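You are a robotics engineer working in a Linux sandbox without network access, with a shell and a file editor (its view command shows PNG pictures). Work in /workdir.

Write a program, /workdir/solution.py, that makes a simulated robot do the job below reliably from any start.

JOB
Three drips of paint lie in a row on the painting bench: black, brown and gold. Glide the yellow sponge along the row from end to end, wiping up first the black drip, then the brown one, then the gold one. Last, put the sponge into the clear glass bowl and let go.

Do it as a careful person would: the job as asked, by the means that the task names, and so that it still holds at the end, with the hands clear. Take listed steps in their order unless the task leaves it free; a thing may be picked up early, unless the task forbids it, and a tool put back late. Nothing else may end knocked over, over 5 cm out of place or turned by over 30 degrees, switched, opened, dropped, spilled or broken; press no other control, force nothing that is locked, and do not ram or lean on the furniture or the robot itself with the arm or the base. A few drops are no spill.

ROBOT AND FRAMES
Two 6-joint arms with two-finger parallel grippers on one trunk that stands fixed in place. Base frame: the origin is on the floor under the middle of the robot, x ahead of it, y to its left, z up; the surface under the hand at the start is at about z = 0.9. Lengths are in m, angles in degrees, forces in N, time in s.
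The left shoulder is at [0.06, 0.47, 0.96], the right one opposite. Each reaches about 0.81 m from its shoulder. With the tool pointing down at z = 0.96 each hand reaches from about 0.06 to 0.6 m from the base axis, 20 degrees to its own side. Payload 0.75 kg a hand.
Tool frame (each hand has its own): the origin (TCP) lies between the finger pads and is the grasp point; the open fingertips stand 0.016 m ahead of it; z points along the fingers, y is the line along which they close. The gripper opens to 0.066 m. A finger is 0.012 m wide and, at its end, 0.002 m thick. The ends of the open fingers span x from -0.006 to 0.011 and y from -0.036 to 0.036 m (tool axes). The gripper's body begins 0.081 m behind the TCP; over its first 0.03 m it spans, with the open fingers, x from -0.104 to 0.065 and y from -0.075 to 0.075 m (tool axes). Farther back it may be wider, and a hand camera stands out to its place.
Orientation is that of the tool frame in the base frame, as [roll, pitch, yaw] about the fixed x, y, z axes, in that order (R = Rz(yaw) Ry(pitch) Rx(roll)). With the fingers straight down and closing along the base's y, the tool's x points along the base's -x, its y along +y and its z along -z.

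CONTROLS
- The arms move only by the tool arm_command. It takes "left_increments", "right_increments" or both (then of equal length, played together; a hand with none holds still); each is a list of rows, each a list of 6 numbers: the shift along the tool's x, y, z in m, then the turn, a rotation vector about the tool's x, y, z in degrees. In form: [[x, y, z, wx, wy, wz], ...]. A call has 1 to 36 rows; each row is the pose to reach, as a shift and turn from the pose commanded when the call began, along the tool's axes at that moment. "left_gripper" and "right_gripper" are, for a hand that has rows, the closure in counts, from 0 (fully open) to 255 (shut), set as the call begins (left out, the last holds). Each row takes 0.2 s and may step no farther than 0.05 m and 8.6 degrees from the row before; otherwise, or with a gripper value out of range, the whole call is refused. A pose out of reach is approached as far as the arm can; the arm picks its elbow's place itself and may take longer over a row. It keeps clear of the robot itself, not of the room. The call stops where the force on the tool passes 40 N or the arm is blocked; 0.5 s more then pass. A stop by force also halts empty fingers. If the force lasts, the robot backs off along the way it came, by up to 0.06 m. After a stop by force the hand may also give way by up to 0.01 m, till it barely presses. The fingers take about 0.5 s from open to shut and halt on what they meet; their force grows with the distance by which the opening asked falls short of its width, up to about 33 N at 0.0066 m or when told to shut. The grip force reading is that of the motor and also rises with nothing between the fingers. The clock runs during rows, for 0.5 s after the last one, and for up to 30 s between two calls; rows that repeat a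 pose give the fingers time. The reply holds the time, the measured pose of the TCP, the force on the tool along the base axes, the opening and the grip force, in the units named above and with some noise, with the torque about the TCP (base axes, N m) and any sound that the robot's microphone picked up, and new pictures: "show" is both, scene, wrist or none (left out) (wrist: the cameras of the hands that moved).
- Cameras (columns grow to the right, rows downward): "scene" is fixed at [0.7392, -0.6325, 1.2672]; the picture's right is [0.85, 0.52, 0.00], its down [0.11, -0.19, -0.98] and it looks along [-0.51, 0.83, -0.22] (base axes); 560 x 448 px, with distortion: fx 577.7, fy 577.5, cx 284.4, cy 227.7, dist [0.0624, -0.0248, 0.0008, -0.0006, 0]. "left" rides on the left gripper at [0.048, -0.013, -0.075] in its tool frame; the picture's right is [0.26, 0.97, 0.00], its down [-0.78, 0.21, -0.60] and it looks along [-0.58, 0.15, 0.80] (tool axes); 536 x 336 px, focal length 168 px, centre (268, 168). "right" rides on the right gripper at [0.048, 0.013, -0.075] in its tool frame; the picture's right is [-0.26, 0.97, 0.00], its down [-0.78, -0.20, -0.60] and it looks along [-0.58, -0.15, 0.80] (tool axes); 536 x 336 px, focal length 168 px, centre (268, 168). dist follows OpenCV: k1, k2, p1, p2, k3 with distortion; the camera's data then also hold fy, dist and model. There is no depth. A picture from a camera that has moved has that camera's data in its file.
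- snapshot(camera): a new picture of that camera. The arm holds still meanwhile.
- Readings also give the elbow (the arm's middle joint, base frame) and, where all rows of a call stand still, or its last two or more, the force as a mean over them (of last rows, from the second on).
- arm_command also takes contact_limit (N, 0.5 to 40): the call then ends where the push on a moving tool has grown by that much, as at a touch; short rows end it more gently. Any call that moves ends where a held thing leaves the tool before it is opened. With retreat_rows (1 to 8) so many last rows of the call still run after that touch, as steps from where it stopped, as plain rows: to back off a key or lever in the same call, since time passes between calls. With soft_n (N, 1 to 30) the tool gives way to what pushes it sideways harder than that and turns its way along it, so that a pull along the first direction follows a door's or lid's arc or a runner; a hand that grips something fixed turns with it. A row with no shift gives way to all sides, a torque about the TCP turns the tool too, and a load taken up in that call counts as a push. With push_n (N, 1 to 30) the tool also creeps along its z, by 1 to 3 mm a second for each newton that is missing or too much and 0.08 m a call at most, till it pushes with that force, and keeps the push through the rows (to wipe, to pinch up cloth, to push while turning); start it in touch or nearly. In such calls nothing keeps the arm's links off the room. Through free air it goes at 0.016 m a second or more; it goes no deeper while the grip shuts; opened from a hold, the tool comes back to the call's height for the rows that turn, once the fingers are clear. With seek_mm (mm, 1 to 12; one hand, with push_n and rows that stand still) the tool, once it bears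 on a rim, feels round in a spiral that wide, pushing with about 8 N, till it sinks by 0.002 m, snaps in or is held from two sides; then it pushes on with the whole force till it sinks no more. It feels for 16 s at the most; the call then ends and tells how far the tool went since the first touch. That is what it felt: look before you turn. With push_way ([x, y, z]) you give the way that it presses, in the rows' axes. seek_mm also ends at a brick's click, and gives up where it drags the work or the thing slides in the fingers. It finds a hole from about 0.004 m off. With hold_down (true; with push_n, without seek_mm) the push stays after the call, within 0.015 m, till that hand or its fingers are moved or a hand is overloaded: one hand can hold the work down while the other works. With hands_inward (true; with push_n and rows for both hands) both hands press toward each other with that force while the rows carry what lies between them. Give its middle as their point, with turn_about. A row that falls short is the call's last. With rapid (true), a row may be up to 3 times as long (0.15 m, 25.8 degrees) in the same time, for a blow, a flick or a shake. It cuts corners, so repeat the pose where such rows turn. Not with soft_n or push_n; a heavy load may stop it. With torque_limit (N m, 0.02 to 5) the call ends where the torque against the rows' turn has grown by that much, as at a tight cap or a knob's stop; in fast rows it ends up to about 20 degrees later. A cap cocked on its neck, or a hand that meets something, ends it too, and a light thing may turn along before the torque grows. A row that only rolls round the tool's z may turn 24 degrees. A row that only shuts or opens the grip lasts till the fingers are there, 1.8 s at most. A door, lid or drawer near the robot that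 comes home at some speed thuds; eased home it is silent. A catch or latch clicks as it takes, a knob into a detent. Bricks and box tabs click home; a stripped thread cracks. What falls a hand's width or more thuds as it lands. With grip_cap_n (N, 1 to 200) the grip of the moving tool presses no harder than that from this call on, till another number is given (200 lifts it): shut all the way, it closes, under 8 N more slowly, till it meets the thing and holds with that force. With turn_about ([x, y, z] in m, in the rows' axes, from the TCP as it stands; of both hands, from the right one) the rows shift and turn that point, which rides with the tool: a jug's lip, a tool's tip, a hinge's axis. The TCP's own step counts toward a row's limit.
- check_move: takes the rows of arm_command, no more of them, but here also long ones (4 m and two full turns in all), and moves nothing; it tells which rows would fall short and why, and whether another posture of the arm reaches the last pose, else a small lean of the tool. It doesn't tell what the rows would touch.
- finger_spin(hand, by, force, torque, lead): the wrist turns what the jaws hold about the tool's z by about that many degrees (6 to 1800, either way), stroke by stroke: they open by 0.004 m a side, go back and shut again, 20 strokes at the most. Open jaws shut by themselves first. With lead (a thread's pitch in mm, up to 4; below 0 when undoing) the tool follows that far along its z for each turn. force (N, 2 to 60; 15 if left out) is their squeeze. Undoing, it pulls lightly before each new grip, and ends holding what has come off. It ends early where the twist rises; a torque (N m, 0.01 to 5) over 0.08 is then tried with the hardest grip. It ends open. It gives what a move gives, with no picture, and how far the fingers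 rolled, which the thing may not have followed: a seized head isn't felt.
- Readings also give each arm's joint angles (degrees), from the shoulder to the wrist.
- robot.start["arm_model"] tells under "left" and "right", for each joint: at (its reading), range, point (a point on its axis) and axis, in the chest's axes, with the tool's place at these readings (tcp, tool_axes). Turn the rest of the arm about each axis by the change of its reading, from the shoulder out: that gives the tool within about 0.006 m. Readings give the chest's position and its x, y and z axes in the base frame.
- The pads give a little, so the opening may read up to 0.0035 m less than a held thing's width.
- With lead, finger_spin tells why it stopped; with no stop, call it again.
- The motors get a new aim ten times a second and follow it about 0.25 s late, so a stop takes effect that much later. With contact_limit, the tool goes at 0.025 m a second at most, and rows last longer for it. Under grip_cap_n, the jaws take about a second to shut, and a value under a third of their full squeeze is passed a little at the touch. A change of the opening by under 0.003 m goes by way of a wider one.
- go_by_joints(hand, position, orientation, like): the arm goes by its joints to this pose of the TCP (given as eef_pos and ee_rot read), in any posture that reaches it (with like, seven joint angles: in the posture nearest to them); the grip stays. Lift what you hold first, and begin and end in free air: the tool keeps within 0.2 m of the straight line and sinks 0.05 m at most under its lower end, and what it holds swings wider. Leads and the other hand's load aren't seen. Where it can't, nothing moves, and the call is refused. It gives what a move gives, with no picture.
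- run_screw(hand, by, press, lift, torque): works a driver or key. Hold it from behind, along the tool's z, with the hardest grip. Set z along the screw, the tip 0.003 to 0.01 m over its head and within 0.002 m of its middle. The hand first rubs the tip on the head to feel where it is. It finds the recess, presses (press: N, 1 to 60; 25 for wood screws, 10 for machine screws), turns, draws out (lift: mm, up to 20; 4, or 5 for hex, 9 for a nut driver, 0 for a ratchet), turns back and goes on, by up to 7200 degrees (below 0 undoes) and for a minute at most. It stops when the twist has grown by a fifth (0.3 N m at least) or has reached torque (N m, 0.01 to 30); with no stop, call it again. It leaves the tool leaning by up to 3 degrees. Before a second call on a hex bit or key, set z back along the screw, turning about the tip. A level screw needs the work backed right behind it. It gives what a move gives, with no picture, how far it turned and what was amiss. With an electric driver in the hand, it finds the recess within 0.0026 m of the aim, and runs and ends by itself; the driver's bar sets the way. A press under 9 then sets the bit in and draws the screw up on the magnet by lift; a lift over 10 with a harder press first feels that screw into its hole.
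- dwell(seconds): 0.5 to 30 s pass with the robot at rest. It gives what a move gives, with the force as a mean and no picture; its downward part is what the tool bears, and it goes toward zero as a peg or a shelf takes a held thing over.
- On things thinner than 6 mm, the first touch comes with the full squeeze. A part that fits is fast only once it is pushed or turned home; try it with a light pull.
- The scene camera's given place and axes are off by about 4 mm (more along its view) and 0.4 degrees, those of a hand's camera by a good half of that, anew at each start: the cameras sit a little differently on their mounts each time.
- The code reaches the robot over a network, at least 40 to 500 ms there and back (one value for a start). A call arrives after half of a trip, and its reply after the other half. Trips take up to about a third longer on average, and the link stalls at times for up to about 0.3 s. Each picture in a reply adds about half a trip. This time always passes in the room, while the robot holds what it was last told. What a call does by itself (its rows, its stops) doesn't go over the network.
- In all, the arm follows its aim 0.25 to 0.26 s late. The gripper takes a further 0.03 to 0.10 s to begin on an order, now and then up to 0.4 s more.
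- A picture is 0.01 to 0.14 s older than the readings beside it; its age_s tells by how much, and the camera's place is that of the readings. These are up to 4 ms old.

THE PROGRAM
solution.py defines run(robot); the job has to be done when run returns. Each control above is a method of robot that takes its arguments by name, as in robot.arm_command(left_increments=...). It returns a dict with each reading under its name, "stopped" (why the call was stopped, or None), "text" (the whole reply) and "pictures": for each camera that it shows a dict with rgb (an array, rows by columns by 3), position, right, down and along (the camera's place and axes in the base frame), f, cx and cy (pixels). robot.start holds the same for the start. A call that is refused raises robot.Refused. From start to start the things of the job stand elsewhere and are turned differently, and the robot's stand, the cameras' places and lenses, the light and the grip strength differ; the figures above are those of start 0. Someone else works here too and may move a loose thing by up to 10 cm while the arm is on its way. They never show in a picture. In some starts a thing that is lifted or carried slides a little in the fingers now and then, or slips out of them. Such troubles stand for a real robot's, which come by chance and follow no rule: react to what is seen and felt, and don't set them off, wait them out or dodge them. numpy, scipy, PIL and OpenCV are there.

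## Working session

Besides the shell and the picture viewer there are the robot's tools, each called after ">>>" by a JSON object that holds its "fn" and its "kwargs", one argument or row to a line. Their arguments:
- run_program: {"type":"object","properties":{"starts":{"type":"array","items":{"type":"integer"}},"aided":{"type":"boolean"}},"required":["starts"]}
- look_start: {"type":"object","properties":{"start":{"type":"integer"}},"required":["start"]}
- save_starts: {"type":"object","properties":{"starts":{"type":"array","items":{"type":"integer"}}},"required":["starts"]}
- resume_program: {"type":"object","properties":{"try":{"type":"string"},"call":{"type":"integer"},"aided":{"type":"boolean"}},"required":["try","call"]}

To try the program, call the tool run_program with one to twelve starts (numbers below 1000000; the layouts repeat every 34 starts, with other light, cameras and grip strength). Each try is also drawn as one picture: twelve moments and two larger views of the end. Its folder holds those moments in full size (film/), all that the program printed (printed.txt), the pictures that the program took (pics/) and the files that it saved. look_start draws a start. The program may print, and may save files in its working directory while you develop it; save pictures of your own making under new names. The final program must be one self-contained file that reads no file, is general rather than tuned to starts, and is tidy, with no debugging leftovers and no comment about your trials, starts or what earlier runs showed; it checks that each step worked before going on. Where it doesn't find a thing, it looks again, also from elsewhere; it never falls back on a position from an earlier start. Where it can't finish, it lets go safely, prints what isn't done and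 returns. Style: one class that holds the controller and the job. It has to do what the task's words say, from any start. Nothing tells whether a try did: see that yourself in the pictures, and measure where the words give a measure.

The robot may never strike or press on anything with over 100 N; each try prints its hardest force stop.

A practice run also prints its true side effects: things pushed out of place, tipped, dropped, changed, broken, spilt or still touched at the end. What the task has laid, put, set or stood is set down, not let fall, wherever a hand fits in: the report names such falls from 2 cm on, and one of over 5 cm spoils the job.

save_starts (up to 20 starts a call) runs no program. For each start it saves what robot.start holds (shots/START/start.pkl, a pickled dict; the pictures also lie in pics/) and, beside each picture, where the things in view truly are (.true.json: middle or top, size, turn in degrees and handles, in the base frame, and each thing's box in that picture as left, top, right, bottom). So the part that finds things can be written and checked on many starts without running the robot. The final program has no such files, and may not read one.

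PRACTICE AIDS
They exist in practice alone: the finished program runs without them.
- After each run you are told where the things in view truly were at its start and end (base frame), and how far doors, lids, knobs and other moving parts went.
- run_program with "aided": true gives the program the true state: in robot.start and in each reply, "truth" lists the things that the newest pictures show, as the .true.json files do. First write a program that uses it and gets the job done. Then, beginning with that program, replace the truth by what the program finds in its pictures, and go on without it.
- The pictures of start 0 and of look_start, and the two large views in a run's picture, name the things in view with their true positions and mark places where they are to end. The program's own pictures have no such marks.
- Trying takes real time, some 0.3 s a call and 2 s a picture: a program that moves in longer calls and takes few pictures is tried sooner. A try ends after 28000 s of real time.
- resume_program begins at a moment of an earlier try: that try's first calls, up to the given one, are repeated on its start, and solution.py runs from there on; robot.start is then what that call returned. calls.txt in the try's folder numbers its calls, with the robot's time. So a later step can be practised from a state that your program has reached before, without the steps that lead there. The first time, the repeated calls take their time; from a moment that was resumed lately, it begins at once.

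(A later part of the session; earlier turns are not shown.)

```bash
cd /workdir/dev; sed -n 1,420p core_b.py
```

```text
class WipingJob:
    """The controller of both arms and the job. A step that cannot be done raises RuntimeError."""

    def __init__(self, robot):
        self.robot = robot
        self.readings = robot.start
        pictures = robot.start["pictures"]
        self.models, self.chest_axes = robot.start["arm_model"], np.array(robot.start["chest axes"])
        self.shoulders = {hand: robot.start["chest position"] + self.models[hand]["point"][1] @ self.chest_axes
                          for hand in SIDE}
        self.lags = {hand: 0 * FRICTION_LAG for hand in SIDE}       # how far each joint's aim is ahead of it
        self.mounts = {hand: calibrate_mount(pictures[hand], side) for hand, side in SIDE.items()}
        self.hand_shape = hand_shape()
        self.bench_cells = grid(BENCH_Z, 0.01)
        self.bare = np.zeros(self.bench_cells.shape[:2], bool)      # cells seen to be empty
        self.first_view = self.register("scene", pictures["scene"])
        for hand in SIDE:
            self.register(hand, pictures[hand])
        self.row = None                 # the middles of the black, brown and gold drip
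        self.bowl = None                # the middle of the bowl's rim
        self.sponge = None              # how the sponge lies, if that is known
        self.sponge_last = None         # where to look for it first
        self.hold = None                # how it sits in a hand
        self.busy_hands = set(SIDE)     # hands that are not parked

    # ------------------------------------------------------------ moving

    def pose(self, hand):
        return np.array(self.readings[f"{hand}_eef_pos"]), turn("xyz", self.readings[f"{hand}_ee_rot"])

    def call(self, control, **arguments):
        reply = getattr(self.robot, control)(**arguments)
        if "left_eef_pos" in reply:
            self.readings = reply
        return reply

    def heading(self, hand, position, axes):
        """The tool's heading, counted the short way round from the arm's own bearing."""
        arm = bearing(position - self.shoulders[hand])
        return arm + wrap(bearing(axes[:, 1]) - 90 - arm)

    def path(self, hand, waypoints, pace):
        """Poses one row apart through the waypoints; the wrist never turns past its back."""
        poses = []
        for (start, start_axes), (end, end_axes) in zip([self.pose(hand), *waypoints], waypoints):
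            first, last = self.heading(hand, start, start_axes), self.heading(hand, end, end_axes)
            lean = turn("z", -first) @ start_axes
            tip = Rotation.from_matrix(turn("z", -last) @ end_axes @ lean.T).as_rotvec()
            angle = np.linalg.norm(np.degrees(tip) + (last - first) * UP)
            count = 1 + int(max(np.linalg.norm(end - start) / ROW_SHIFT, angle / ROW_TURN) / pace)
            poses += [(start + share * (end - start),
                       turn("z", first + share * (last - first)) @ Rotation.from_rotvec(share * tip).as_matrix() @ lean)
                      for share in np.arange(1, count + 1) / count]
        return poses

    def lead(self, hand, poses):
        """The poses, each put ahead by what friction will hold back in the joints that change direction."""
        angles, first_lag = np.array(self.readings[f"{hand}_joint angles"]), self.lags[hand]
        led = []
        for (start, start_axes), (end, end_axes) in zip([self.pose(hand), *poses], poses):
            effect = np.kron(np.eye(2), self.chest_axes.T) @ jacobian(self.models[hand], angles)
            step = np.r_[end - start, Rotation.from_matrix(end_axes @ start_axes.T).as_rotvec()]
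            change = np.linalg.lstsq(effect, step, rcond=0.003)[0]
            angles = angles + change
            self.lags[hand] = np.clip(self.lags[hand] + 3 * change, -FRICTION_LAG, FRICTION_LAG)
            ahead = effect @ (self.lags[hand] - first_lag)
            led.append((end + ahead[:3], Rotation.from_rotvec(ahead[3:]).as_matrix() @ end_axes))
        return led

    def move(self, hand, *waypoints, pace=0.7, rest=0, opening=None, push=None):
        """Move through (position, axes) waypoints; tell whether that went without a stop.

        The rows are reckoned from the measured pose, so each move also makes up for what
        the one before fell short.
        """
        poses = self.path(hand, self.lead(hand, self.path(hand, waypoints, pace)), 1)
        poses += poses[-1:] * rest
        origin, axes = self.pose(hand)
        for first in range(0, len(poses), 20):
            part = poses[first:first + 20]
            arguments = {f"{hand}_increments": [
                np.r_[(position - origin) @ axes, Rotation.from_matrix(axes.T @ aim).as_rotvec(degrees=True)].tolist()
                for position, aim in part]}
            if opening is not None:
                arguments[f"{hand}_gripper"] = int(round(255 * np.clip(1 - opening / JAWS_OPEN, 0, 1)))
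            if push:
                arguments.update(push_n=push, push_way=(-UP @ axes).tolist())
            if self.call("arm_command", **arguments)["stopped"]:
                self.lags[hand] = 0 * FRICTION_LAG
                return False
            origin, axes = part[-1]
        return True

    def set_jaws(self, hand, opening):
        """Open or pinch. The yielding foam may stop the fingers early: then they are kept where they are."""
        if not self.move(hand, self.pose(hand), rest=3, opening=opening):
            self.move(hand, self.pose(hand), rest=3, opening=max(opening, self.readings[f"{hand}_width"]))

    def above(self, hand, pose, z):
        """The pose raised to at least z, and drawn toward the shoulder as far as the reach demands."""
        position, axes = np.r_[pose[0][:2], max(z, pose[0][2])], pose[1]
        wrist = position - HAND * axes[:, 2] - self.shoulders[hand]
        excess = np.linalg.norm(wrist[:2]) - np.sqrt(WRIST_REACH ** 2 - wrist[2] ** 2)
        return position - max(excess, 0) * unit(wrist * [1, 1, 0]), axes

    def travel(self, hand, goal, low=False):
        """Go up, across and down to the goal: over everything, or low where the way is free."""
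        ends = (self.pose(hand), goal)
        across = [self.above(hand, end, goal[0][2] + 0.01) for end in ends]
        if not (low and all(self.clears_bowl(position, axes) and self.is_bare(position, 0.05)
                            for position, axes in self.path(hand, across, 0.6))):
            across = [self.above(hand, end, RIM_Z + 0.075) for end in ends]
        return self.move(hand, *across, goal)

    def park(self, hand):
        """Take an empty hand to its own side, out of the other's way."""
        if hand in self.busy_hands:
            self.travel(hand, (self.shoulders[hand] + [0.22, 0, 0.18], tool_axes(0, 0)))
            self.busy_hands.remove(hand)

    def take_turn(self, hand):
        for other in self.busy_hands - {hand}:
            self.park(other)
        self.busy_hands.add(hand)

    # ------------------------------------------------------------ planning

    def reaches(self, hand, position, axes):
        """Whether the arm gets there, away from its joints' ends and from a straight wrist."""
        wrist = position - HAND * axes[:, 2] - self.shoulders[hand]
        span, out = np.linalg.norm(wrist), unit(wrist * [1, 1, 0])
        if not 0.17 < span < WRIST_REACH or wrist @ out < 0.1:
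            return False
        rise = np.arcsin(wrist[2] / span) + np.arccos((UPPER_ARM ** 2 + span ** 2 - FOREARM ** 2) / (2 * UPPER_ARM * span))
        forearm = (wrist - UPPER_ARM * (np.cos(rise) * out + np.sin(rise) * UP)) / FOREARM
        sideways = np.cross(UP, out)
        bend = np.degrees(np.arccos(np.clip(forearm @ axes[:, 2], -1, 1)))
        roll = np.degrees(np.arctan2(sideways @ axes[:, 2], np.cross(sideways, forearm) @ axes[:, 2]))
        return np.degrees(rise) > 12 and 18 < bend < 121 and abs(roll) < 80 and sideways @ axes[:, 1] > -0.5

    def clears_bowl(self, position, axes, gap=0.025):
        """Whether the hand, and a sponge in it, stay off the bowl."""
        if self.bowl is None:
            return True
        sponge = sponge_shape(SPONGE_FLAT, SPONGE_FLAT[2]) @ turn("z", 90 - bearing(axes[:, 1]))
        points = position + np.vstack([self.hand_shape @ axes.T, sponge + 0.013 * axes[:, 2]])
        return not np.any((apart(points, self.bowl) < RIM_RADIUS + gap) & (points[:, 2] < RIM_Z + gap / 2))

    def is_bare(self, place, radius):
        """Whether the bench round a place has been seen to be empty."""
        points = np.r_[place[:2], BENCH_Z] + np.array([circle(radius, 16), circle(radius / 2, 16)])
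        cells = np.rint((points - self.bench_cells[0, 0])[..., :2] / 0.01).astype(int)
        cells = np.clip(cells, 0, np.array(self.bare.shape) - 1)
        return self.bare[cells[..., 0], cells[..., 1]].all()

    @staticmethod
    def grip_pose(centre, axes, lean, size=SPONGE_FLAT, depth=GRIP_DEPTH, roll=0, shift=0.0):
        """The tool's pose across the waist of a sponge that lies so.

        It may be rolled about the sponge's length and shifted across it; the depth is the lower fingertip's.
        """
        tool = turn("x", roll) @ tool_axes(0, lean)
        finger = FINGERTIP * [1, -np.sign(roll), 1]
        return centre + axes @ ([0, finger[1] + shift, size[2] / 2 - depth] - tool @ finger), axes @ tool

    def can_hold_at(self, hand, lean, place, heading, gap=0.025, roll=0):
        """Whether this hand, leaning so, can hold the sponge on the bench there."""
        pose = self.grip_pose(np.r_[place[:2], BENCH_Z + SPONGE_FLAT[2] / 2], turn("z", heading), lean, roll=roll)
        return self.reaches(hand, *pose) and self.clears_bowl(*pose, gap)

    def plan_grip(self, grips, place, yaw, gap=0.025):
        """The first (hand, lean) that can take a sponge lying there, with its heading and way in, or None."""
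        for hand, lean in grips:
            out = unit((place - self.shoulders[hand]) * [1, 1, 0])
            for heading in sorted((yaw, yaw + 180), key=lambda angle: abs(wrap(angle - bearing(out)))):
                outward = 1 if wrap(heading - bearing(out)) < 0 else -1
                if all(self.can_hold_at(hand, lean, place + spare * out, heading, gap) for spare in (0, gap)):
                    for way in (outward, -outward):
                        if self.can_hold_at(hand, lean, place, heading, gap, roll=22 * way):
                            return hand, lean, heading, way
        return None

    def plan_stroke(self, hand, lean, run_in, run_out):
        """(place, heading) of the sponge from before the black drip to past the gold one, or None."""
        way = unit(self.row[2] - self.row[0])
        start, end = self.row[0] - run_in * way, self.row[2] + run_out * way
        outward = apart(end, self.shoulders[hand]) > apart(start, self.shoulders[hand])
        far_heading = bearing((end if outward else start) - self.shoulders[hand])
        for near, far in product((0, -20, 20, -40, 40, -60, 60), (0, -12, 12, -24, 24)):
            headings = far_heading + far + np.linspace(near, 0, 9)[::1 if outward else -1]
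            stroke = list(zip(np.linspace(start, end, 9), headings))
            if all(self.can_hold_at(hand, lean, *stop) for stop in stroke[::-1 if outward else 1]):
                return stroke
        return None

    def wiping_grips(self):
        """The (hand, lean) pairs that can glide along the whole row, the best first."""
        grips = []
        for margins in STROKE_MARGINS[1:]:
            if grips and margins == STROKE_MARGINS[-1]:
                break
            grips += [(hand, lean) for hand in SIDE for lean in LEANS
                      if (hand, lean) not in grips and self.plan_stroke(hand, lean, *margins)]
        return grips

    def plan_handover(self, grips):
        """A free (place, heading) off the row where the held sponge can be left for one of the grips."""
        hand, lean = self.hold.hand, self.hold.lean
        here, axes = self.pose(hand)
        places = grid(BENCH_Z, 0.025, (0.25, 0.6), (-0.35, 0.35)).reshape(-1, 3)
        places = [place for place in places[np.argsort(apart(places, here))]
                  if apart(np.linspace(self.row[0], self.row[2], 7), place).min() > 0.105]
        headings = bearing(axes[:, 1]) - 90 + np.array([0, -25, 25, -50, 50, -75, 75, -100, 100])
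        for room, grip in product((0.08, 0.06, 0.04), grips):
            for place in places:
                if self.is_bare(place, room):
                    for heading in headings:
                        if self.can_hold_at(hand, lean, place, heading) and all(
                                self.plan_grip([grip], place, heading + askew) for askew in (-8, 8)):
                            return place, heading
        raise RuntimeError("there is no free place to hand the sponge over")

    # ------------------------------------------------------------ looking

    def look(self, camera):
        """A new view from the scene camera or a hand's."""
        picture = self.call("snapshot", camera=camera)["pictures"][camera]
        return self.register(camera, picture)

    def register(self, camera, picture):
        """Make a view of a picture, and note where it shows the bench to be empty."""
        view = picture
        if camera in SIDE:
            view = dict(carried(self.mounts[camera], *self.pose(camera)), rgb=picture["rgb"])
        if view["position"][2] > BENCH_Z + 0.2:
            self.bare |= bare_bench(*tint(view, self.bench_cells))
        return view

    def look_at(self, hand, target, distance):
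        """A view from an empty hand with the target in front of the fingers, or None if out of reach."""
        for lean, heading in product((20, 30, 40, 10, 0, 50), (-15, -40, 10, -65)):
            axes = tool_axes(heading * SIDE[hand], lean)
            position = target - axes @ [0.035 - 0.13 * distance, 0, distance]
            if position[2] > RIM_Z + 0.06 and self.reaches(hand, position, axes):
                self.take_turn(hand)
                self.travel(hand, (position, axes))
                return self.look(hand)
        return None

    def nearer_hand(self, place):
        return min(SIDE, key=lambda hand: apart(place, self.shoulders[hand]))

    def search(self, near):
        """Views of the whole working area from the free hands, beginning at a place."""
        places = grid(BENCH_Z + 0.03, 0.13, (0.32, 0.6), (-0.39, 0.4)).reshape(-1, 3)[::2]
        for place in [near, *places[np.argsort(apart(places, near))]]:
            view = self.look_at(self.nearer_hand(place), place, 0.25)
            if view:
                yield view

    def locate_row(self):
        seen = find_drips(self.first_view)
        self.row = find_row(seen)
        if self.row is not None:
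            return
        guess = np.mean([drip.centre for drip in seen], 0) if seen else np.array([0.45, 0, BENCH_Z])
        rows = (find_row(find_drips(view)) for view in self.search(guess))
        rough = next((row for row in rows if row is not None), None)
        if rough is None:
            raise RuntimeError("the row of drips is nowhere to be seen")
        seen += find_drips(self.look("scene"))
        # The hands' places are less certain than the scene camera's: any drip that it shows pins the row down.
        pins = {k: drip.centre - place for drip in seen for k, place in enumerate(rough)
                if apart(drip.centre, place) < 0.04}
        if len(pins) > 1:
            slope, shift = np.polyfit(list(pins), list(pins.values()), 1)
            self.row = rough + shift + np.outer(range(3), slope)
            return
        views = [self.look_at(hand, rough[1], 0.2) for hand in SIDE]
        rows = [find_row(find_drips(view)) for view in views if view]
        self.row = np.mean([row for row in rows if row is not None] or [rough], 0)
        for k, shift in pins.items():
            self.row = self.row + rough[k] + shift - self.row[k]

    def locate_bowl(self):
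        """Find the bowl in the scene camera's view, else with the free hands."""
        found = find_bowl(self.look("scene"))
        if found is None:
            near = self.bowl if self.bowl is not None else 2 * self.row[2] - self.row[0] + [-0.07, 0, 0.04]
            found = next((bowl for bowl in map(find_bowl, self.search(near)) if bowl is not None), None)
        if found is None:
            raise RuntimeError("the glass bowl is nowhere to be seen")
        self.bowl = found

    def watch_scene(self):
        """A new scene view; the bowl's place is brought up to date from it."""
        view = self.look("scene")
        found = find_bowl(view)
        if found is not None:
            self.bowl = found
        return view

    def locate_sponge(self):
        """Find the sponge anew: in the scene camera's view, else with the hands."""
        self.sponge = find_sponge(self.watch_scene())
        if not self.sponge:
            self.sponge = next(filter(None, map(find_sponge, self.search(self.sponge_last))), None)
        if not self.sponge:
            raise RuntimeError("the sponge is nowhere to be seen")

    def row_is_clean(self):
        """Whether bare bench shows where each drip was."""
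        patches = self.row[:, None] + np.vstack([circle(radius, 16) for radius in (0.005, 0.012, 0.02)])
        clean = bare_bench(*tint(self.watch_scene(), patches)).mean(1) > 0.9
        for hand in sorted(SIDE, key=lambda hand: hand not in self.busy_hands):
            view = None if clean.all() else self.look_at(hand, self.row[~clean].mean(0), 0.22)
            if view:
                clean |= bare_bench(*tint(view, patches)).mean(1) > 0.9
        return clean.all()

    # ------------------------------------------------------------ handling the sponge

    def feels_sponge(self, hand):
        return self.readings[f"{hand}_grip_force"] > 1

    def holding(self):
        """Whether the fingers still feel the sponge. If not, they rise and open, and it counts as lost."""
        if self.hold and not self.feels_sponge(self.hold.hand):
            hand = self.hold.hand
            self.hold = self.sponge = None
            self.sponge_last = np.r_[self.pose(hand)[0][:2], BENCH_Z]
            self.move(hand, self.above(hand, self.pose(hand), RIM_Z + 0.075))
            self.set_jaws(hand, JAWS_OPEN)
        return self.hold is not None

    def sight_sponge(self, hand):
        """Update the sponge's pose from this hand's camera; give how far it is from where it was thought to be."""
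        before = self.sponge
        self.sponge = find_sponge(self.look(hand), before)
        if not self.sponge:
            return np.inf
        self.sponge_last = self.sponge.centre
        if self.sponge.axes[:, 0] @ before.axes[:, 0] < 0:
            self.sponge.axes = self.sponge.axes @ turn("z", 180)
        return apart(self.sponge.centre, before.centre) + 0.06 * apart(self.sponge.axes[:, 0], before.axes[:, 0])

    def pick(self, hand, lean, heading, way):
        """Bring the open fingers round the sponge, by sight, and pinch it; tell whether it is held.

        The jaws barely span it. So one finger goes down beside it first and nudges it along,
        which leaves all the room there is to the other finger as the hand rolls upright.
        """
        def aim(depth, roll=0, nudge=0.0):
            return self.grip_pose(self.sponge.centre, self.sponge.axes, lean, self.sponge.size,
                                  depth, way * roll, way * nudge)

        def go(*stages):
            return all(self.move(hand, aim(*stage)) for stage in stages)

        self.take_turn(hand)
        self.sponge.axes = turn("z", heading)
        position, axes = aim(-0.055, 22)
        back = 0.05 * np.tan(np.radians(lean)) * self.sponge.axes[:, 0]
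        self.travel(hand, self.above(hand, (position - back, axes), BENCH_Z))
        if not (self.sight_sponge(hand) < 0.04 and go((-0.035, 22, -0.006), (-0.02, 22, -0.006))
                and self.sight_sponge(hand) < 0.012):
            return False
        if not (go((-0.005, 21, -0.006), (0.007, 20, -0.004), (0.009, 17, 0.002), (0.009, 12, 0.005),
                   (0.009, 6, 0.008), (0.012, 0, 0.010))
                and self.sight_sponge(hand) < 0.025 and np.linalg.norm(aim(0.012)[0] - self.pose(hand)[0]) < 0.012
                and go((0.017,), (GRIP_DEPTH,))):
            self.let_go(hand, SPONGE_FLAT)
            return False
        self.set_jaws(hand, SQUEEZE * self.sponge.size[1])
        position, axes = self.pose(hand)
        level = turn("z", bearing(self.sponge.axes[:, 0]))
        self.hold = Record(hand=hand, lean=lean, z=self.sponge.centre[2], size=self.sponge.size,
                           offset=(position - self.sponge.centre) @ level, axes=level.T @ axes)
        return self.holding()

    def held_pose(self, place, heading, lift=0.0):
        """The tool's pose that puts the held sponge flat on the bench, or `lift` above it."""
        level = turn("z", heading)
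        return np.r_[place[:2], self.hold.z + lift] + level @ self.hold.offset, level @ self.hold.axes

    def touch_down(self, place, heading, force):
        """Carry the sponge there and press it on the bench; tell whether it is still held."""
        hand = self.hold.hand
        hover = self.held_pose(place, heading, 0.025)
        for _ in range(3):
            if self.holding() and self.travel(hand, hover, low=True):
                break
        for lift in (0.015, 0.005):
            if self.holding():
                self.move(hand, self.held_pose(place, heading, lift))
        for _ in range(5):
            if self.holding():
                before = self.pose(hand)
                self.move(hand, before, rest=5, push=force)
                if before[0][2] - self.pose(hand)[0][2] < 0.004:
                    break
        return self.holding()

    def let_go(self, hand, size):
        """Open and take the fingers up off the sponge. If it clings to them, set it back and twist them free."""
        position, axes = self.pose(hand)
        for twist in (0, 4, -4, 7, -7, 0):
            self.set_jaws(hand, JAWS_OPEN)
            twisted = turn("z", twist) @ axes
            self.move(hand, (position, twisted), self.above(hand, (position + 0.03 * UP, twisted), BENCH_Z), pace=0.2)
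            self.set_jaws(hand, SQUEEZE * size[1])
            if not self.feels_sponge(hand):
                self.set_jaws(hand, JAWS_OPEN)
                return
            self.move(hand, (position - 0.003 * UP, twisted), pace=0.2)
        self.set_jaws(hand, JAWS_OPEN)
        raise RuntimeError("the sponge clings to the fingers")
```

```bash
cd /workdir/dev; sed -n '421,$p' core_b.py; cat dbg.py; cat tr; cat common.py; cat sh.py
```

```text
    def release(self):
        """Take the pressure off the held sponge and let go of it."""
        hold, self.hold = self.hold, None
        position, axes = self.pose(hold.hand)
        level = turn("z", bearing((axes @ hold.axes.T)[:, 0]))
        self.sponge_last = np.r_[(position - level @ hold.offset)[:2], BENCH_Z + hold.size[2] / 2]
        self.sponge = Record(centre=self.sponge_last, axes=level, size=hold.size)
        for rise in (0.004, 0.008):
            self.move(hold.hand, (position + rise * UP, axes))
        self.let_go(hold.hand, hold.size)

    def hand_over(self, grips):
        """Set the held sponge down where one of these grips can take it."""
        if self.touch_down(*self.plan_handover(grips), force=3):
            self.release()

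    def fetch(self, grips):
        """Get the sponge into one of these (hand, lean) grips, moving it within reach first if need be."""
        for _ in range(8):
            if not self.sponge:
                self.locate_sponge()
            place, yaw = self.sponge.centre, bearing(self.sponge.axes[:, 0])
            direct = self.plan_grip(grips, place, yaw)
            any_grip = [(hand, lean) for lean in LEANS for hand in SIDE]
            grip = direct or self.plan_grip(any_grip, place, yaw) or self.plan_grip(any_grip, place, yaw, -0.01)
            if not grip:
                raise RuntimeError("neither hand can get at the sponge")
            if self.pick(*grip):
                if grip[:2] in grips:
                    return
                self.hand_over(grips)
        raise RuntimeError("the sponge could not be gripped")

    # ------------------------------------------------------------ the job

    def glide(self):
        """One stroke over the whole row, pressing all the way; tell whether it got to the end."""
        hand = self.hold.hand
        self.watch_scene()
        strokes = (self.plan_stroke(hand, self.hold.lean, *margins) for margins in STROKE_MARGINS)
        stroke = next(filter(None, strokes), None)
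        if not stroke or not self.touch_down(*stroke[0], force=WIPE_N):
            return False
        for stops in (stroke[1:2], stroke[2:], stroke[-1:]):
            lift = self.pose(hand)[0][2] - self.held_pose(*stops[0])[0][2]
            self.move(hand, *(self.held_pose(*stop, lift) for stop in stops), pace=0.33, push=WIPE_N)
            if not self.holding():
                return False
        return apart(self.pose(hand)[0], self.held_pose(*stroke[-1])[0]) < 0.02

    def wipe_row(self):
        for _ in range(5):
            grips = self.wiping_grips()
            if not grips:
                raise RuntimeError("neither hand reaches along the whole row")
            self.fetch(grips)
            whole = self.glide()
            if self.hold:
                hand = self.hold.hand
                self.hand_over(self.bowl_grips() if whole else self.wiping_grips())
                self.park(hand)
            if whole and self.row_is_clean():
                return
        raise RuntimeError("the row did not come clean")

    def bowl_grips(self):
        return [(self.nearer_hand(self.bowl), lean) for lean in (0, 10, 20)]

    def sight_rim(self, hand):
        """A view from a hand near the bowl, and the rim's middle as it shows there (or None)."""
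        view = self.look(hand)
        x, y = self.bowl[:2]
        for rim in find_rims(view, (x - 0.22, x + 0.22), (y - 0.22, y + 0.22)):
            off = apart(rim.centre, self.bowl)
            if off < 0.14 and rim.support > (0.12 if off < 0.02 else 0.25) and rim.clarity > 0.7:
                return view, rim.centre
        return view, None

    def lower_into_bowl(self):
        """Carry the sponge over the bowl and lower it, by sight, onto the bowl's wall; tell whether it got there."""
        hand, size = self.hold.hand, self.hold.size
        self.watch_scene()
        heading = bearing(self.bowl - self.shoulders[hand])

        def aim(height, aside=0.0):
            """The pose with the sponge's underside so high over the rim."""
            place = self.bowl - aside * SIDE[hand] * turn("z", heading)[:, 1]
            return self.held_pose(place, heading, place[2] + height + size[2] / 2 - self.hold.z)

        def sees_rim():
            rim = self.sight_rim(hand)[1] if self.holding() else None
            if rim is not None:
                self.bowl = rim
            return rim is not None

        def centre_at(height):
            for _ in range(4):
                if not (self.move(hand, aim(height)) and sees_rim()):
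                    return False
                if apart(self.pose(hand)[0], aim(height)[0]) < 0.003:
                    return True
            return False

        # From right above, the sponge hides most of the rim, so the first look is from beside it.
        return (any(self.holding() and self.travel(hand, aim(0.045, aside)) and sees_rim() for aside in (0.07, -0.07))
                and self.move(hand, aim(0.035)) and centre_at(0.015) and self.move(hand, aim(0.003))
                and centre_at(-0.012) and all(self.move(hand, aim(-depth)) for depth in (0.03, 0.045, SEAT_DEPTH))
                and self.holding())

    def sponge_in_bowl(self, hand):
        """Whether this hand, from above, sees the sponge within the rim."""
        view, rim = self.sight_rim(hand)
        if rim is None:
            return False
        green, yellow, dark = colour_masks(view["rgb"])
        inside = project(view, rim + np.array([circle(radius, 24) for radius in (0.01, 0.02, 0.03, 0.04)]))
        return sample(green | yellow, inside).sum() > 0.25 * sample(~dark, inside).sum()

    def put_in_bowl(self):
        for _ in range(5):
            if not self.hold:
                self.fetch(self.bowl_grips())
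            hand = self.hold.hand
            if self.lower_into_bowl():
                self.release()
            if self.holding():
                self.hand_over(self.bowl_grips())
            elif self.sponge_in_bowl(hand):
                self.park(hand)
                return
            self.park(hand)
            self.locate_bowl()
            self.locate_sponge()
        raise RuntimeError("the sponge did not go into the bowl")

    def survey(self):
        self.locate_row()
        self.bowl = find_bowl(self.first_view)
        if self.bowl is None:
            self.locate_bowl()
        self.sponge = find_sponge(self.first_view)
        self.sponge_last = self.sponge.centre if self.sponge else 2 * self.row[0] - self.row[2]

    def give_up(self):
        """Set a held sponge down and take the hands away."""
        if self.hold:
            position, axes = self.pose(self.hold.hand)
            if self.touch_down(position, bearing(axes[:, 1]) - 90, force=3):
                self.release()
        for hand in SIDE:
            self.park(hand)

    def run(self):
        undone = ["wiping up the drips", "putting the sponge into the bowl"]
        try:
            self.survey()
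            for step in (self.wipe_row, self.put_in_bowl):
                step()
                undone.pop(0)
        except (RuntimeError, self.robot.Refused) as trouble:
            print(f"Not done: {' and '.join(undone)} ({trouble}).")
            self.give_up()


def run(robot):
    WipingJob(robot).run()


import pickle, time
np.set_printoptions(precision=3, suppress=True, linewidth=200)
class Dbg(WipingJob):
    def __init__(self, robot):
        self.log = [('start', robot.start)]; self.lines = []
        super().__init__(robot)
    def say(self, *a):
        self.lines.append(f"[{len(self.log)-1} {self.readings['time_s']}] " + ' '.join(map(str, a)))
    def truth(self, name):
        for x in self.log[-1][1].get('truth', []):
            if name in x['name']: return x['centre']
        return ''
    def call(self, control, **k):
        o = super().call(control, **k); self.log.append((control, o)); o['args'] = k
        if control == 'arm_command':
            h = 'left' if 'left_increments' in k else 'right'
            self.say('  .', h[0], len(k[h + '_increments']), 'P' if 'push_n' in k else '', o[h + '_eef_pos'], o[h + '_ee_rot'], 'F', o[h + '_contact_force'], o[h + '_width'], o[h + '_grip_force'], self.truth('sponge'))
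            b = self.truth('glass')
            if b and b != getattr(self, 'tb', None): self.tb = b; self.say('TRUE BOWL', b)
            extra = [l for l in o['text'].split('\n') if not l.startswith(('left_', 'right_', 'chest', 'time_s', 'left joints', 'right joints'))]
            if extra or o['stopped']: self.say('!!', extra, o['stopped'])
        elif control == 'snapshot':
            o['pose'] = {h: self.pose(h) for h in SIDE}; o['mounts'] = self.mounts
        return o
    def move(self, hand, *w, **k):
        r = super().move(hand, *w, **k)
        if not k.get('push') and 'opening' not in k:
            e = self.pose(hand)[0] - w[-1][0]; self.log[-1][1]['miss'] = e
            if np.linalg.norm(e) > 0.008: self.say('miss', (e * 1000).round())
        return r
def short(x):
    if isinstance(x, Record):
        return '{' + ' '.join(f'{k}={short(Rotation.from_matrix(v).as_euler("xyz", degrees=True).round(1) if k == "axes" else v)}' for k, v in vars(x).items() if k != 'size' or v != SPONGE_FLAT) + '}'
    if isinstance(x, dict): return 'view'
    if isinstance(x, (list, tuple)): return '(' + ','.join(short(v) for v in x[:4]) + ('..)' if len(x) > 4 else ')')
    if isinstance(x, float): return f'{x:.3f}'
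    return str(x).replace('\n', '')
def trace(name, attr=None):
    def f(self, *a, **k):
        r = getattr(WipingJob, name)(self, *a, **k)
        self.say(name, short(a), '->', short(r), short(getattr(self, attr)) if attr else ''); return r
    if hasattr(WipingJob, name): setattr(Dbg, name, f)
for n in 'wiping_grips plan_handover sight_sponge pick glide row_is_clean look_at let_go touch_down sight_rim sponge_in_bowl reseat lower_into_bowl find_rim_below'.split(): trace(n)
trace('locate_row', 'row'); trace('locate_bowl', 'bowl'); trace('survey', 'bowl'); trace('watch_scene', 'bowl'); trace('locate_sponge', 'sponge')
class Replay:
    def __init__(self, robot, folder, n):
        self.real = robot; self.Refused = robot.Refused
        self.old = pickle.load(open(f'/workdir/runs/{folder}/log.pkl', 'rb'))[:n + 1]; self.start = self.old.pop(0)[1]
    def __getattr__(self, name):
        def f(**k):
            if not self.old: return getattr(self.real, name)(**k)
            n, o = self.old.pop(0); assert n == name, (n, name); return o
        return f
def run(robot):
    j = Dbg(Replay(robot, *REPLAY) if 'REPLAY' in globals() else robot)
    try: (EXP(j) if 'EXP' in globals() else j.run())
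    finally:
        open('trace.txt', 'w').write('\n'.join(j.lines) + '\n'); pickle.dump(j.log, open('log.pkl', 'wb'))
#!/bin/bash
# tr RUN START FROM TO [nomoves]
f=$(printf "/workdir/runs/%03d_start%s/trace.txt" $1 $2)
awk -F'[][ ]' -v a=${3:-0} -v b=${4:-9999} '$2>=a && $2<=b' $f | { if [ -n "$5" ]; then grep -v '   \. ' | grep -v 'sight_sponge.*{' | grep -v watch_scene; else cat; fi; } | sed 's/, /,/g; s/  */ /g; s/\[ /[/g; s/centre=//; s/axes=//; s/error=//; s/sight_sponge ([^)]*) ->/SS/; s/^\[\([0-9]*\) [0-9.]*\]/\1/' | cut -c1-150
import pickle, json, glob, numpy as np, cv2
def load(s):
    d=pickle.load(open(f'/workdir/shots/{s}/start.pkl','rb'))
    th={}
    for f in glob.glob(f'/workdir/shots/{s}/pics/*.true.json'):
        for t in json.load(open(f))['things']: th[t['name']]=t
    return d,th
def sheet(ims,cols,path,scale=1):
    h=max(i.shape[0] for i in ims); w=max(i.shape[1] for i in ims)
    rows=(len(ims)+cols-1)//cols
    S=np.zeros((rows*h,cols*w,3),np.uint8)
    for k,i in enumerate(ims):
        if i.ndim==2: i=np.dstack([i]*3)
        S[k//cols*h:k//cols*h+i.shape[0],k%cols*w:k%cols*w+i.shape[1]]=i
    if scale!=1: S=cv2.resize(S,None,fx=scale,fy=scale,interpolation=cv2.INTER_AREA if scale<1 else cv2.INTER_CUBIC)
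    cv2.imwrite(path,S[...,::-1])
def label(i,t):
    i=np.ascontiguousarray(i).copy(); cv2.putText(i,str(t),(5,22),0,0.7,(255,0,255),2); return i
def project(p,P):
    P=np.asarray(P,float); d=P-p['position']
    z=d@p['along']; x=d@p['right']/z; y=d@p['down']/z
    if 'dist' in p:
        k1,k2,p1,p2,k3=p['dist']; r2=x*x+y*y; g=1+k1*r2+k2*r2*r2+k3*r2**3
        x,y=x*g+2*p1*x*y+p2*(r2+2*x*x), y*g+p1*(r2+2*y*y)+2*p2*x*y
        z=np.where(r2>1.2,-1,z)
    u=p['f']*x+p['cx']; v=p.get('fy',p['f'])*y+p['cy']
    u=np.where(z>0,u,-1e4); v=np.where(z>0,v,-1e4)
    return np.stack([u,v],-1)
def top(p,z=0.9,x0=0.15,x1=0.75,y0=-0.55,y1=0.55,res=0.002):
    xs=np.arange(x1,x0,-res); ys=np.arange(y1,y0,-res)
    X,Y=np.meshgrid(xs,ys,indexing='ij')
    uv=project(p,np.stack([X,Y,np.full_like(X,z)],-1)).astype(np.float32)-0.5
    return cv2.remap(p['rgb'],uv[...,0],uv[...,1],cv2.INTER_LINEAR),X,Y
import functools
@functools.cache
def runlog(r):
    n,_,st=str(r).partition('/')
    f=glob.glob(f'/workdir/runs/{int(n):03d}_start{st or "*"}/log.pkl')[0]
    return pickle.load(open(f,'rb'))
def pics(r,skip=1):
    return [(i,c,p,o) for i,(n,o) in enumerate(runlog(r)) if i>=skip for c,p in o.get('pictures',{}).items()]
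# sh.py cols scale 17/9:16,17 17/20:20
import sys
from common import *
ims=[]
for a in sys.argv[3:]:
    r,ids=a.split(':')
    for i in ids.split(','):
        for c,p in runlog(r)[int(i)][1]['pictures'].items(): ims.append(label(p['rgb'][-336:],f'{r}:{i}{c[0]}'))
sheet(ims,int(sys.argv[1]),'/workdir/out/a.png',float(sys.argv[2]))
```

```bash
cd /workdir/dev; ./tr 19 26 0 999 q | head -60; echo ------; ./tr 19 29 0 999 q | head -70
```

```text
0 locate_row () -> None [[0.503 0.05 0.9 ] [0.502 -0.044 0.9 ] [0.499 -0.136 0.9 ]]
0 survey () -> None [0.443 -0.392 0.979]
0 wiping_grips () -> ((right,50),(right,40),(right,45)) 
1 TRUE BOWL [0.449,-0.395,0.94]
3 SS 0.007 
6 SS 0.002 
13 SS 0.011 
16 pick (left,0,334.754,1) -> True 
16 plan_handover (((right,50),(right,40),(right,45))) -> ([0.425 0.15 0.9 ],-123.903) 
22 touch_down ([0.425 0.15 0.9 ],-123.903) -> True 
28 let_go (left,(0.095,0.065,0.032)) -> None 
32 miss [-0. 3. -14.]
33 SS 0.030 
36 SS 0.001 
40 miss [-1. 0. -8.]
43 SS 0.011 
44 miss [-0. 0. 13.]
46 pick (right,50,56.156,1) -> True 
48 miss [-2. -1. -8.]
52 touch_down ([0.504 0.12 0.9 ],41.006) -> True 
56 glide () -> True 
56 plan_handover (((right,0),(right,10),(right,20))) -> ([0.475 -0.25 0.9 ],-74.077) 
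58 miss [4. -11. -20.]
59 miss [0. -2. -8.]
63 touch_down ([0.475 -0.25 0.9 ],-74.077) -> True 
67 miss [-2. -1. -16.]
69 let_go (right,(0.095,0.065,0.032)) -> None 
70 !! ['heard: thud,thud'] None
72 row_is_clean () -> True 
73 !! ['right hand out of reach,approached as far as the arm can: row 20 (row 20: joint 5 at its end (1 is at the shoulder); short by 0.009 m and 3.0 
75 SS inf 
75 pick (right,0,105.929,1) -> False 
77 !! ['right hand out of reach,approached as far as the arm can: row 2 (row 2: joint 5 at its end (1 is at the shoulder); short by 0.011 m and 0.0 de
77 miss [67. 12. -114.]
78 look_at (right,[0.476 -0.249 0.916],0.250) -> view 
79 !! ['right hand out of reach,approached as far as the arm can: row 1 (row 1: joint 5 at its end (1 is at the shoulder); short by 0.016 m and 0.0 de
79 miss [92. 23. -124.]
80 look_at (right,[0.45 -0.26 0.93],0.250) -> view 
81 !! ['right hand out of reach,approached as far as the arm can: row 1 (row 1: joint 5 at its end (1 is at the shoulder); short by 0.007 m and 0.0 de
81 miss [-1. -97. -103.]
82 look_at (right,[0.58 -0.13 0.93],0.250) -> view 
83 !! ['right hand out of reach,approached as far as the arm can: row 1 (row 1: joint 5 at its end (1 is at the shoulder); short by 0.007 m and 0.0 de
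83 miss [-41. 152. -115.]
84 look_at (right,[0.58 -0.39 0.93],0.250) -> view 
85 miss [-8. 1. 5.]
86 look_at (right,[0.32 -0.13 0.93],0.250) -> view 
88 look_at (right,[0.32 -0.39 0.93],0.250) -> view 
90 miss [2. -5. -9.]
91 look_at (left,[0.45 0. 0.93],0.250) -> view 
93 look_at (left,[0.58 0.13 0.93],0.250) -> view 
95 look_at (left,[0.32 0.13 0.93],0.250) -> view 
97 look_at (left,[0.45 0.26 0.93],0.250) -> view 
99 look_at (left,[0.58 0.39 0.93],0.250) -> view 
101 look_at (left,[0.32 0.39 0.93],0.250) -> view 
------
1 TRUE BOWL [0.304,-0.222,0.94]
3 look_at (right,[0.45 0. 0.9 ],0.250) -> view 
6 miss [0. -1. -10.]
7 look_at (left,[0.451 -0.007 0.9 ],0.200) -> view 
9 miss [-0. 0. -10.]
10 look_at (right,[0.451 -0.007 0.9 ],0.200) -> view 
10 locate_row () -> None [[0.45 0.085 0.9 ] [0.451 -0.007 0.9 ] [0.452 -0.097 0.9 ]]
10 survey () -> None [0.304 -0.22 0.979]
10 wiping_grips () -> ((left,45),(left,50),(right,45),(right,50)..) 
12 miss [-4. -5. -5.]
13 SS 0.013 
16 SS 0.001 
23 SS 0.012 
26 pick (left,45,349.532,1) -> True 
32 touch_down ([0.449 0.155 0.9 ],-57.130) -> True 
36 glide () -> True 
36 plan_handover (((right,0),(right,10),(right,20))) -> ([0.325 -0.075 0.9 ],-81.902) 
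37 miss [-11. -6. -15.]
38 miss [-2. 3. -11.]
40 touch_down ([0.325 -0.075 0.9 ],-81.902) -> True 
42 miss [-2. 1. -11.]
46 let_go (left,(0.095,0.065,0.032)) -> None 
48 miss [-2. 4. -7.]
51 look_at (left,[0.451 -0.007 0.9 ],0.220) -> view 
51 row_is_clean () -> True 
54 miss [3. 5. -11.]
55 SS 0.006 
58 SS 0.000 
65 SS 0.010 
68 pick (right,0,98.162,1) -> True 
71 sight_rim (right) -> (view,[0.308 -0.23 0.978]) 
74 sight_rim (right) -> (view,None) 
74 lower_into_bowl () -> False 
74 plan_handover (((right,0),(right,10),(right,20))) -> ([0.425 -0.3 0.9 ],-29.221) 
79 touch_down ([0.425 -0.3 0.9 ],-29.221) -> True 
85 let_go (right,(0.095,0.065,0.032)) -> None 
87 locate_bowl () -> None [0.304 -0.22 0.979]
88 locate_sponge () -> None {[0.433 -0.295 0.919] [0.2 -0.1 149.2] 0.199}
90 SS 0.011 
93 SS 0.001 
100 SS 0.009 
103 pick (right,0,329.194,1) -> True 
106 sight_rim (right) -> (view,[0.307 -0.228 0.981]) 
109 sight_rim (right) -> (view,None) 
109 lower_into_bowl () -> False 
109 plan_handover (((right,0),(right,10),(right,20))) -> ([0.425 -0.3 0.9 ],-30.001) 
113 touch_down ([0.425 -0.3 0.9 ],-30.001) -> True 
119 let_go (right,(0.095,0.065,0.032)) -> None 
121 locate_bowl () -> None [0.304 -0.22 0.979]
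122 locate_sponge () -> None {[0.434 -0.295 0.92 ] [0.1 -0.1 148.6] 0.214}
124 SS 0.012 
127 SS 0.001 
134 SS 0.010 
137 !! ['stopped in row 2 (right hand): the held thing left the tool; the commanded pose is now the measured one'] stopped in row 2 (right hand): the 
138 pick (right,0,328.644,1) -> True 
141 sight_rim (right) -> (view,[0.307 -0.229 0.98 ]) 
144 sight_rim (right) -> (view,None) 
144 lower_into_bowl () -> False 
144 plan_handover (((right,0),(right,10),(right,20))) -> ([0.425 -0.3 0.9 ],-29.403) 
149 touch_down ([0.425 -0.3 0.9 ],-29.403) -> True 
155 let_go (right,(0.095,0.065,0.032)) -> None 
157 locate_bowl () -> None [0.304 -0.22 0.979]
158 locate_sponge () -> None {[0.434 -0.294 0.919] [0.1 -0. 149.6] 0.181}
160 SS 0.012 
163 SS 0.002 
170 SS 0.010 
173 !! ['stopped in row 3 (right hand): the held thing left the tool; the commanded pose is now the measured one'] stopped in row 3 (right hand): the 
174 pick (right,0,329.618,1) -> True 
177 sight_rim (right) -> (view,[0.308 -0.231 0.977]) 
180 sight_rim (right) -> (view,None) 
```

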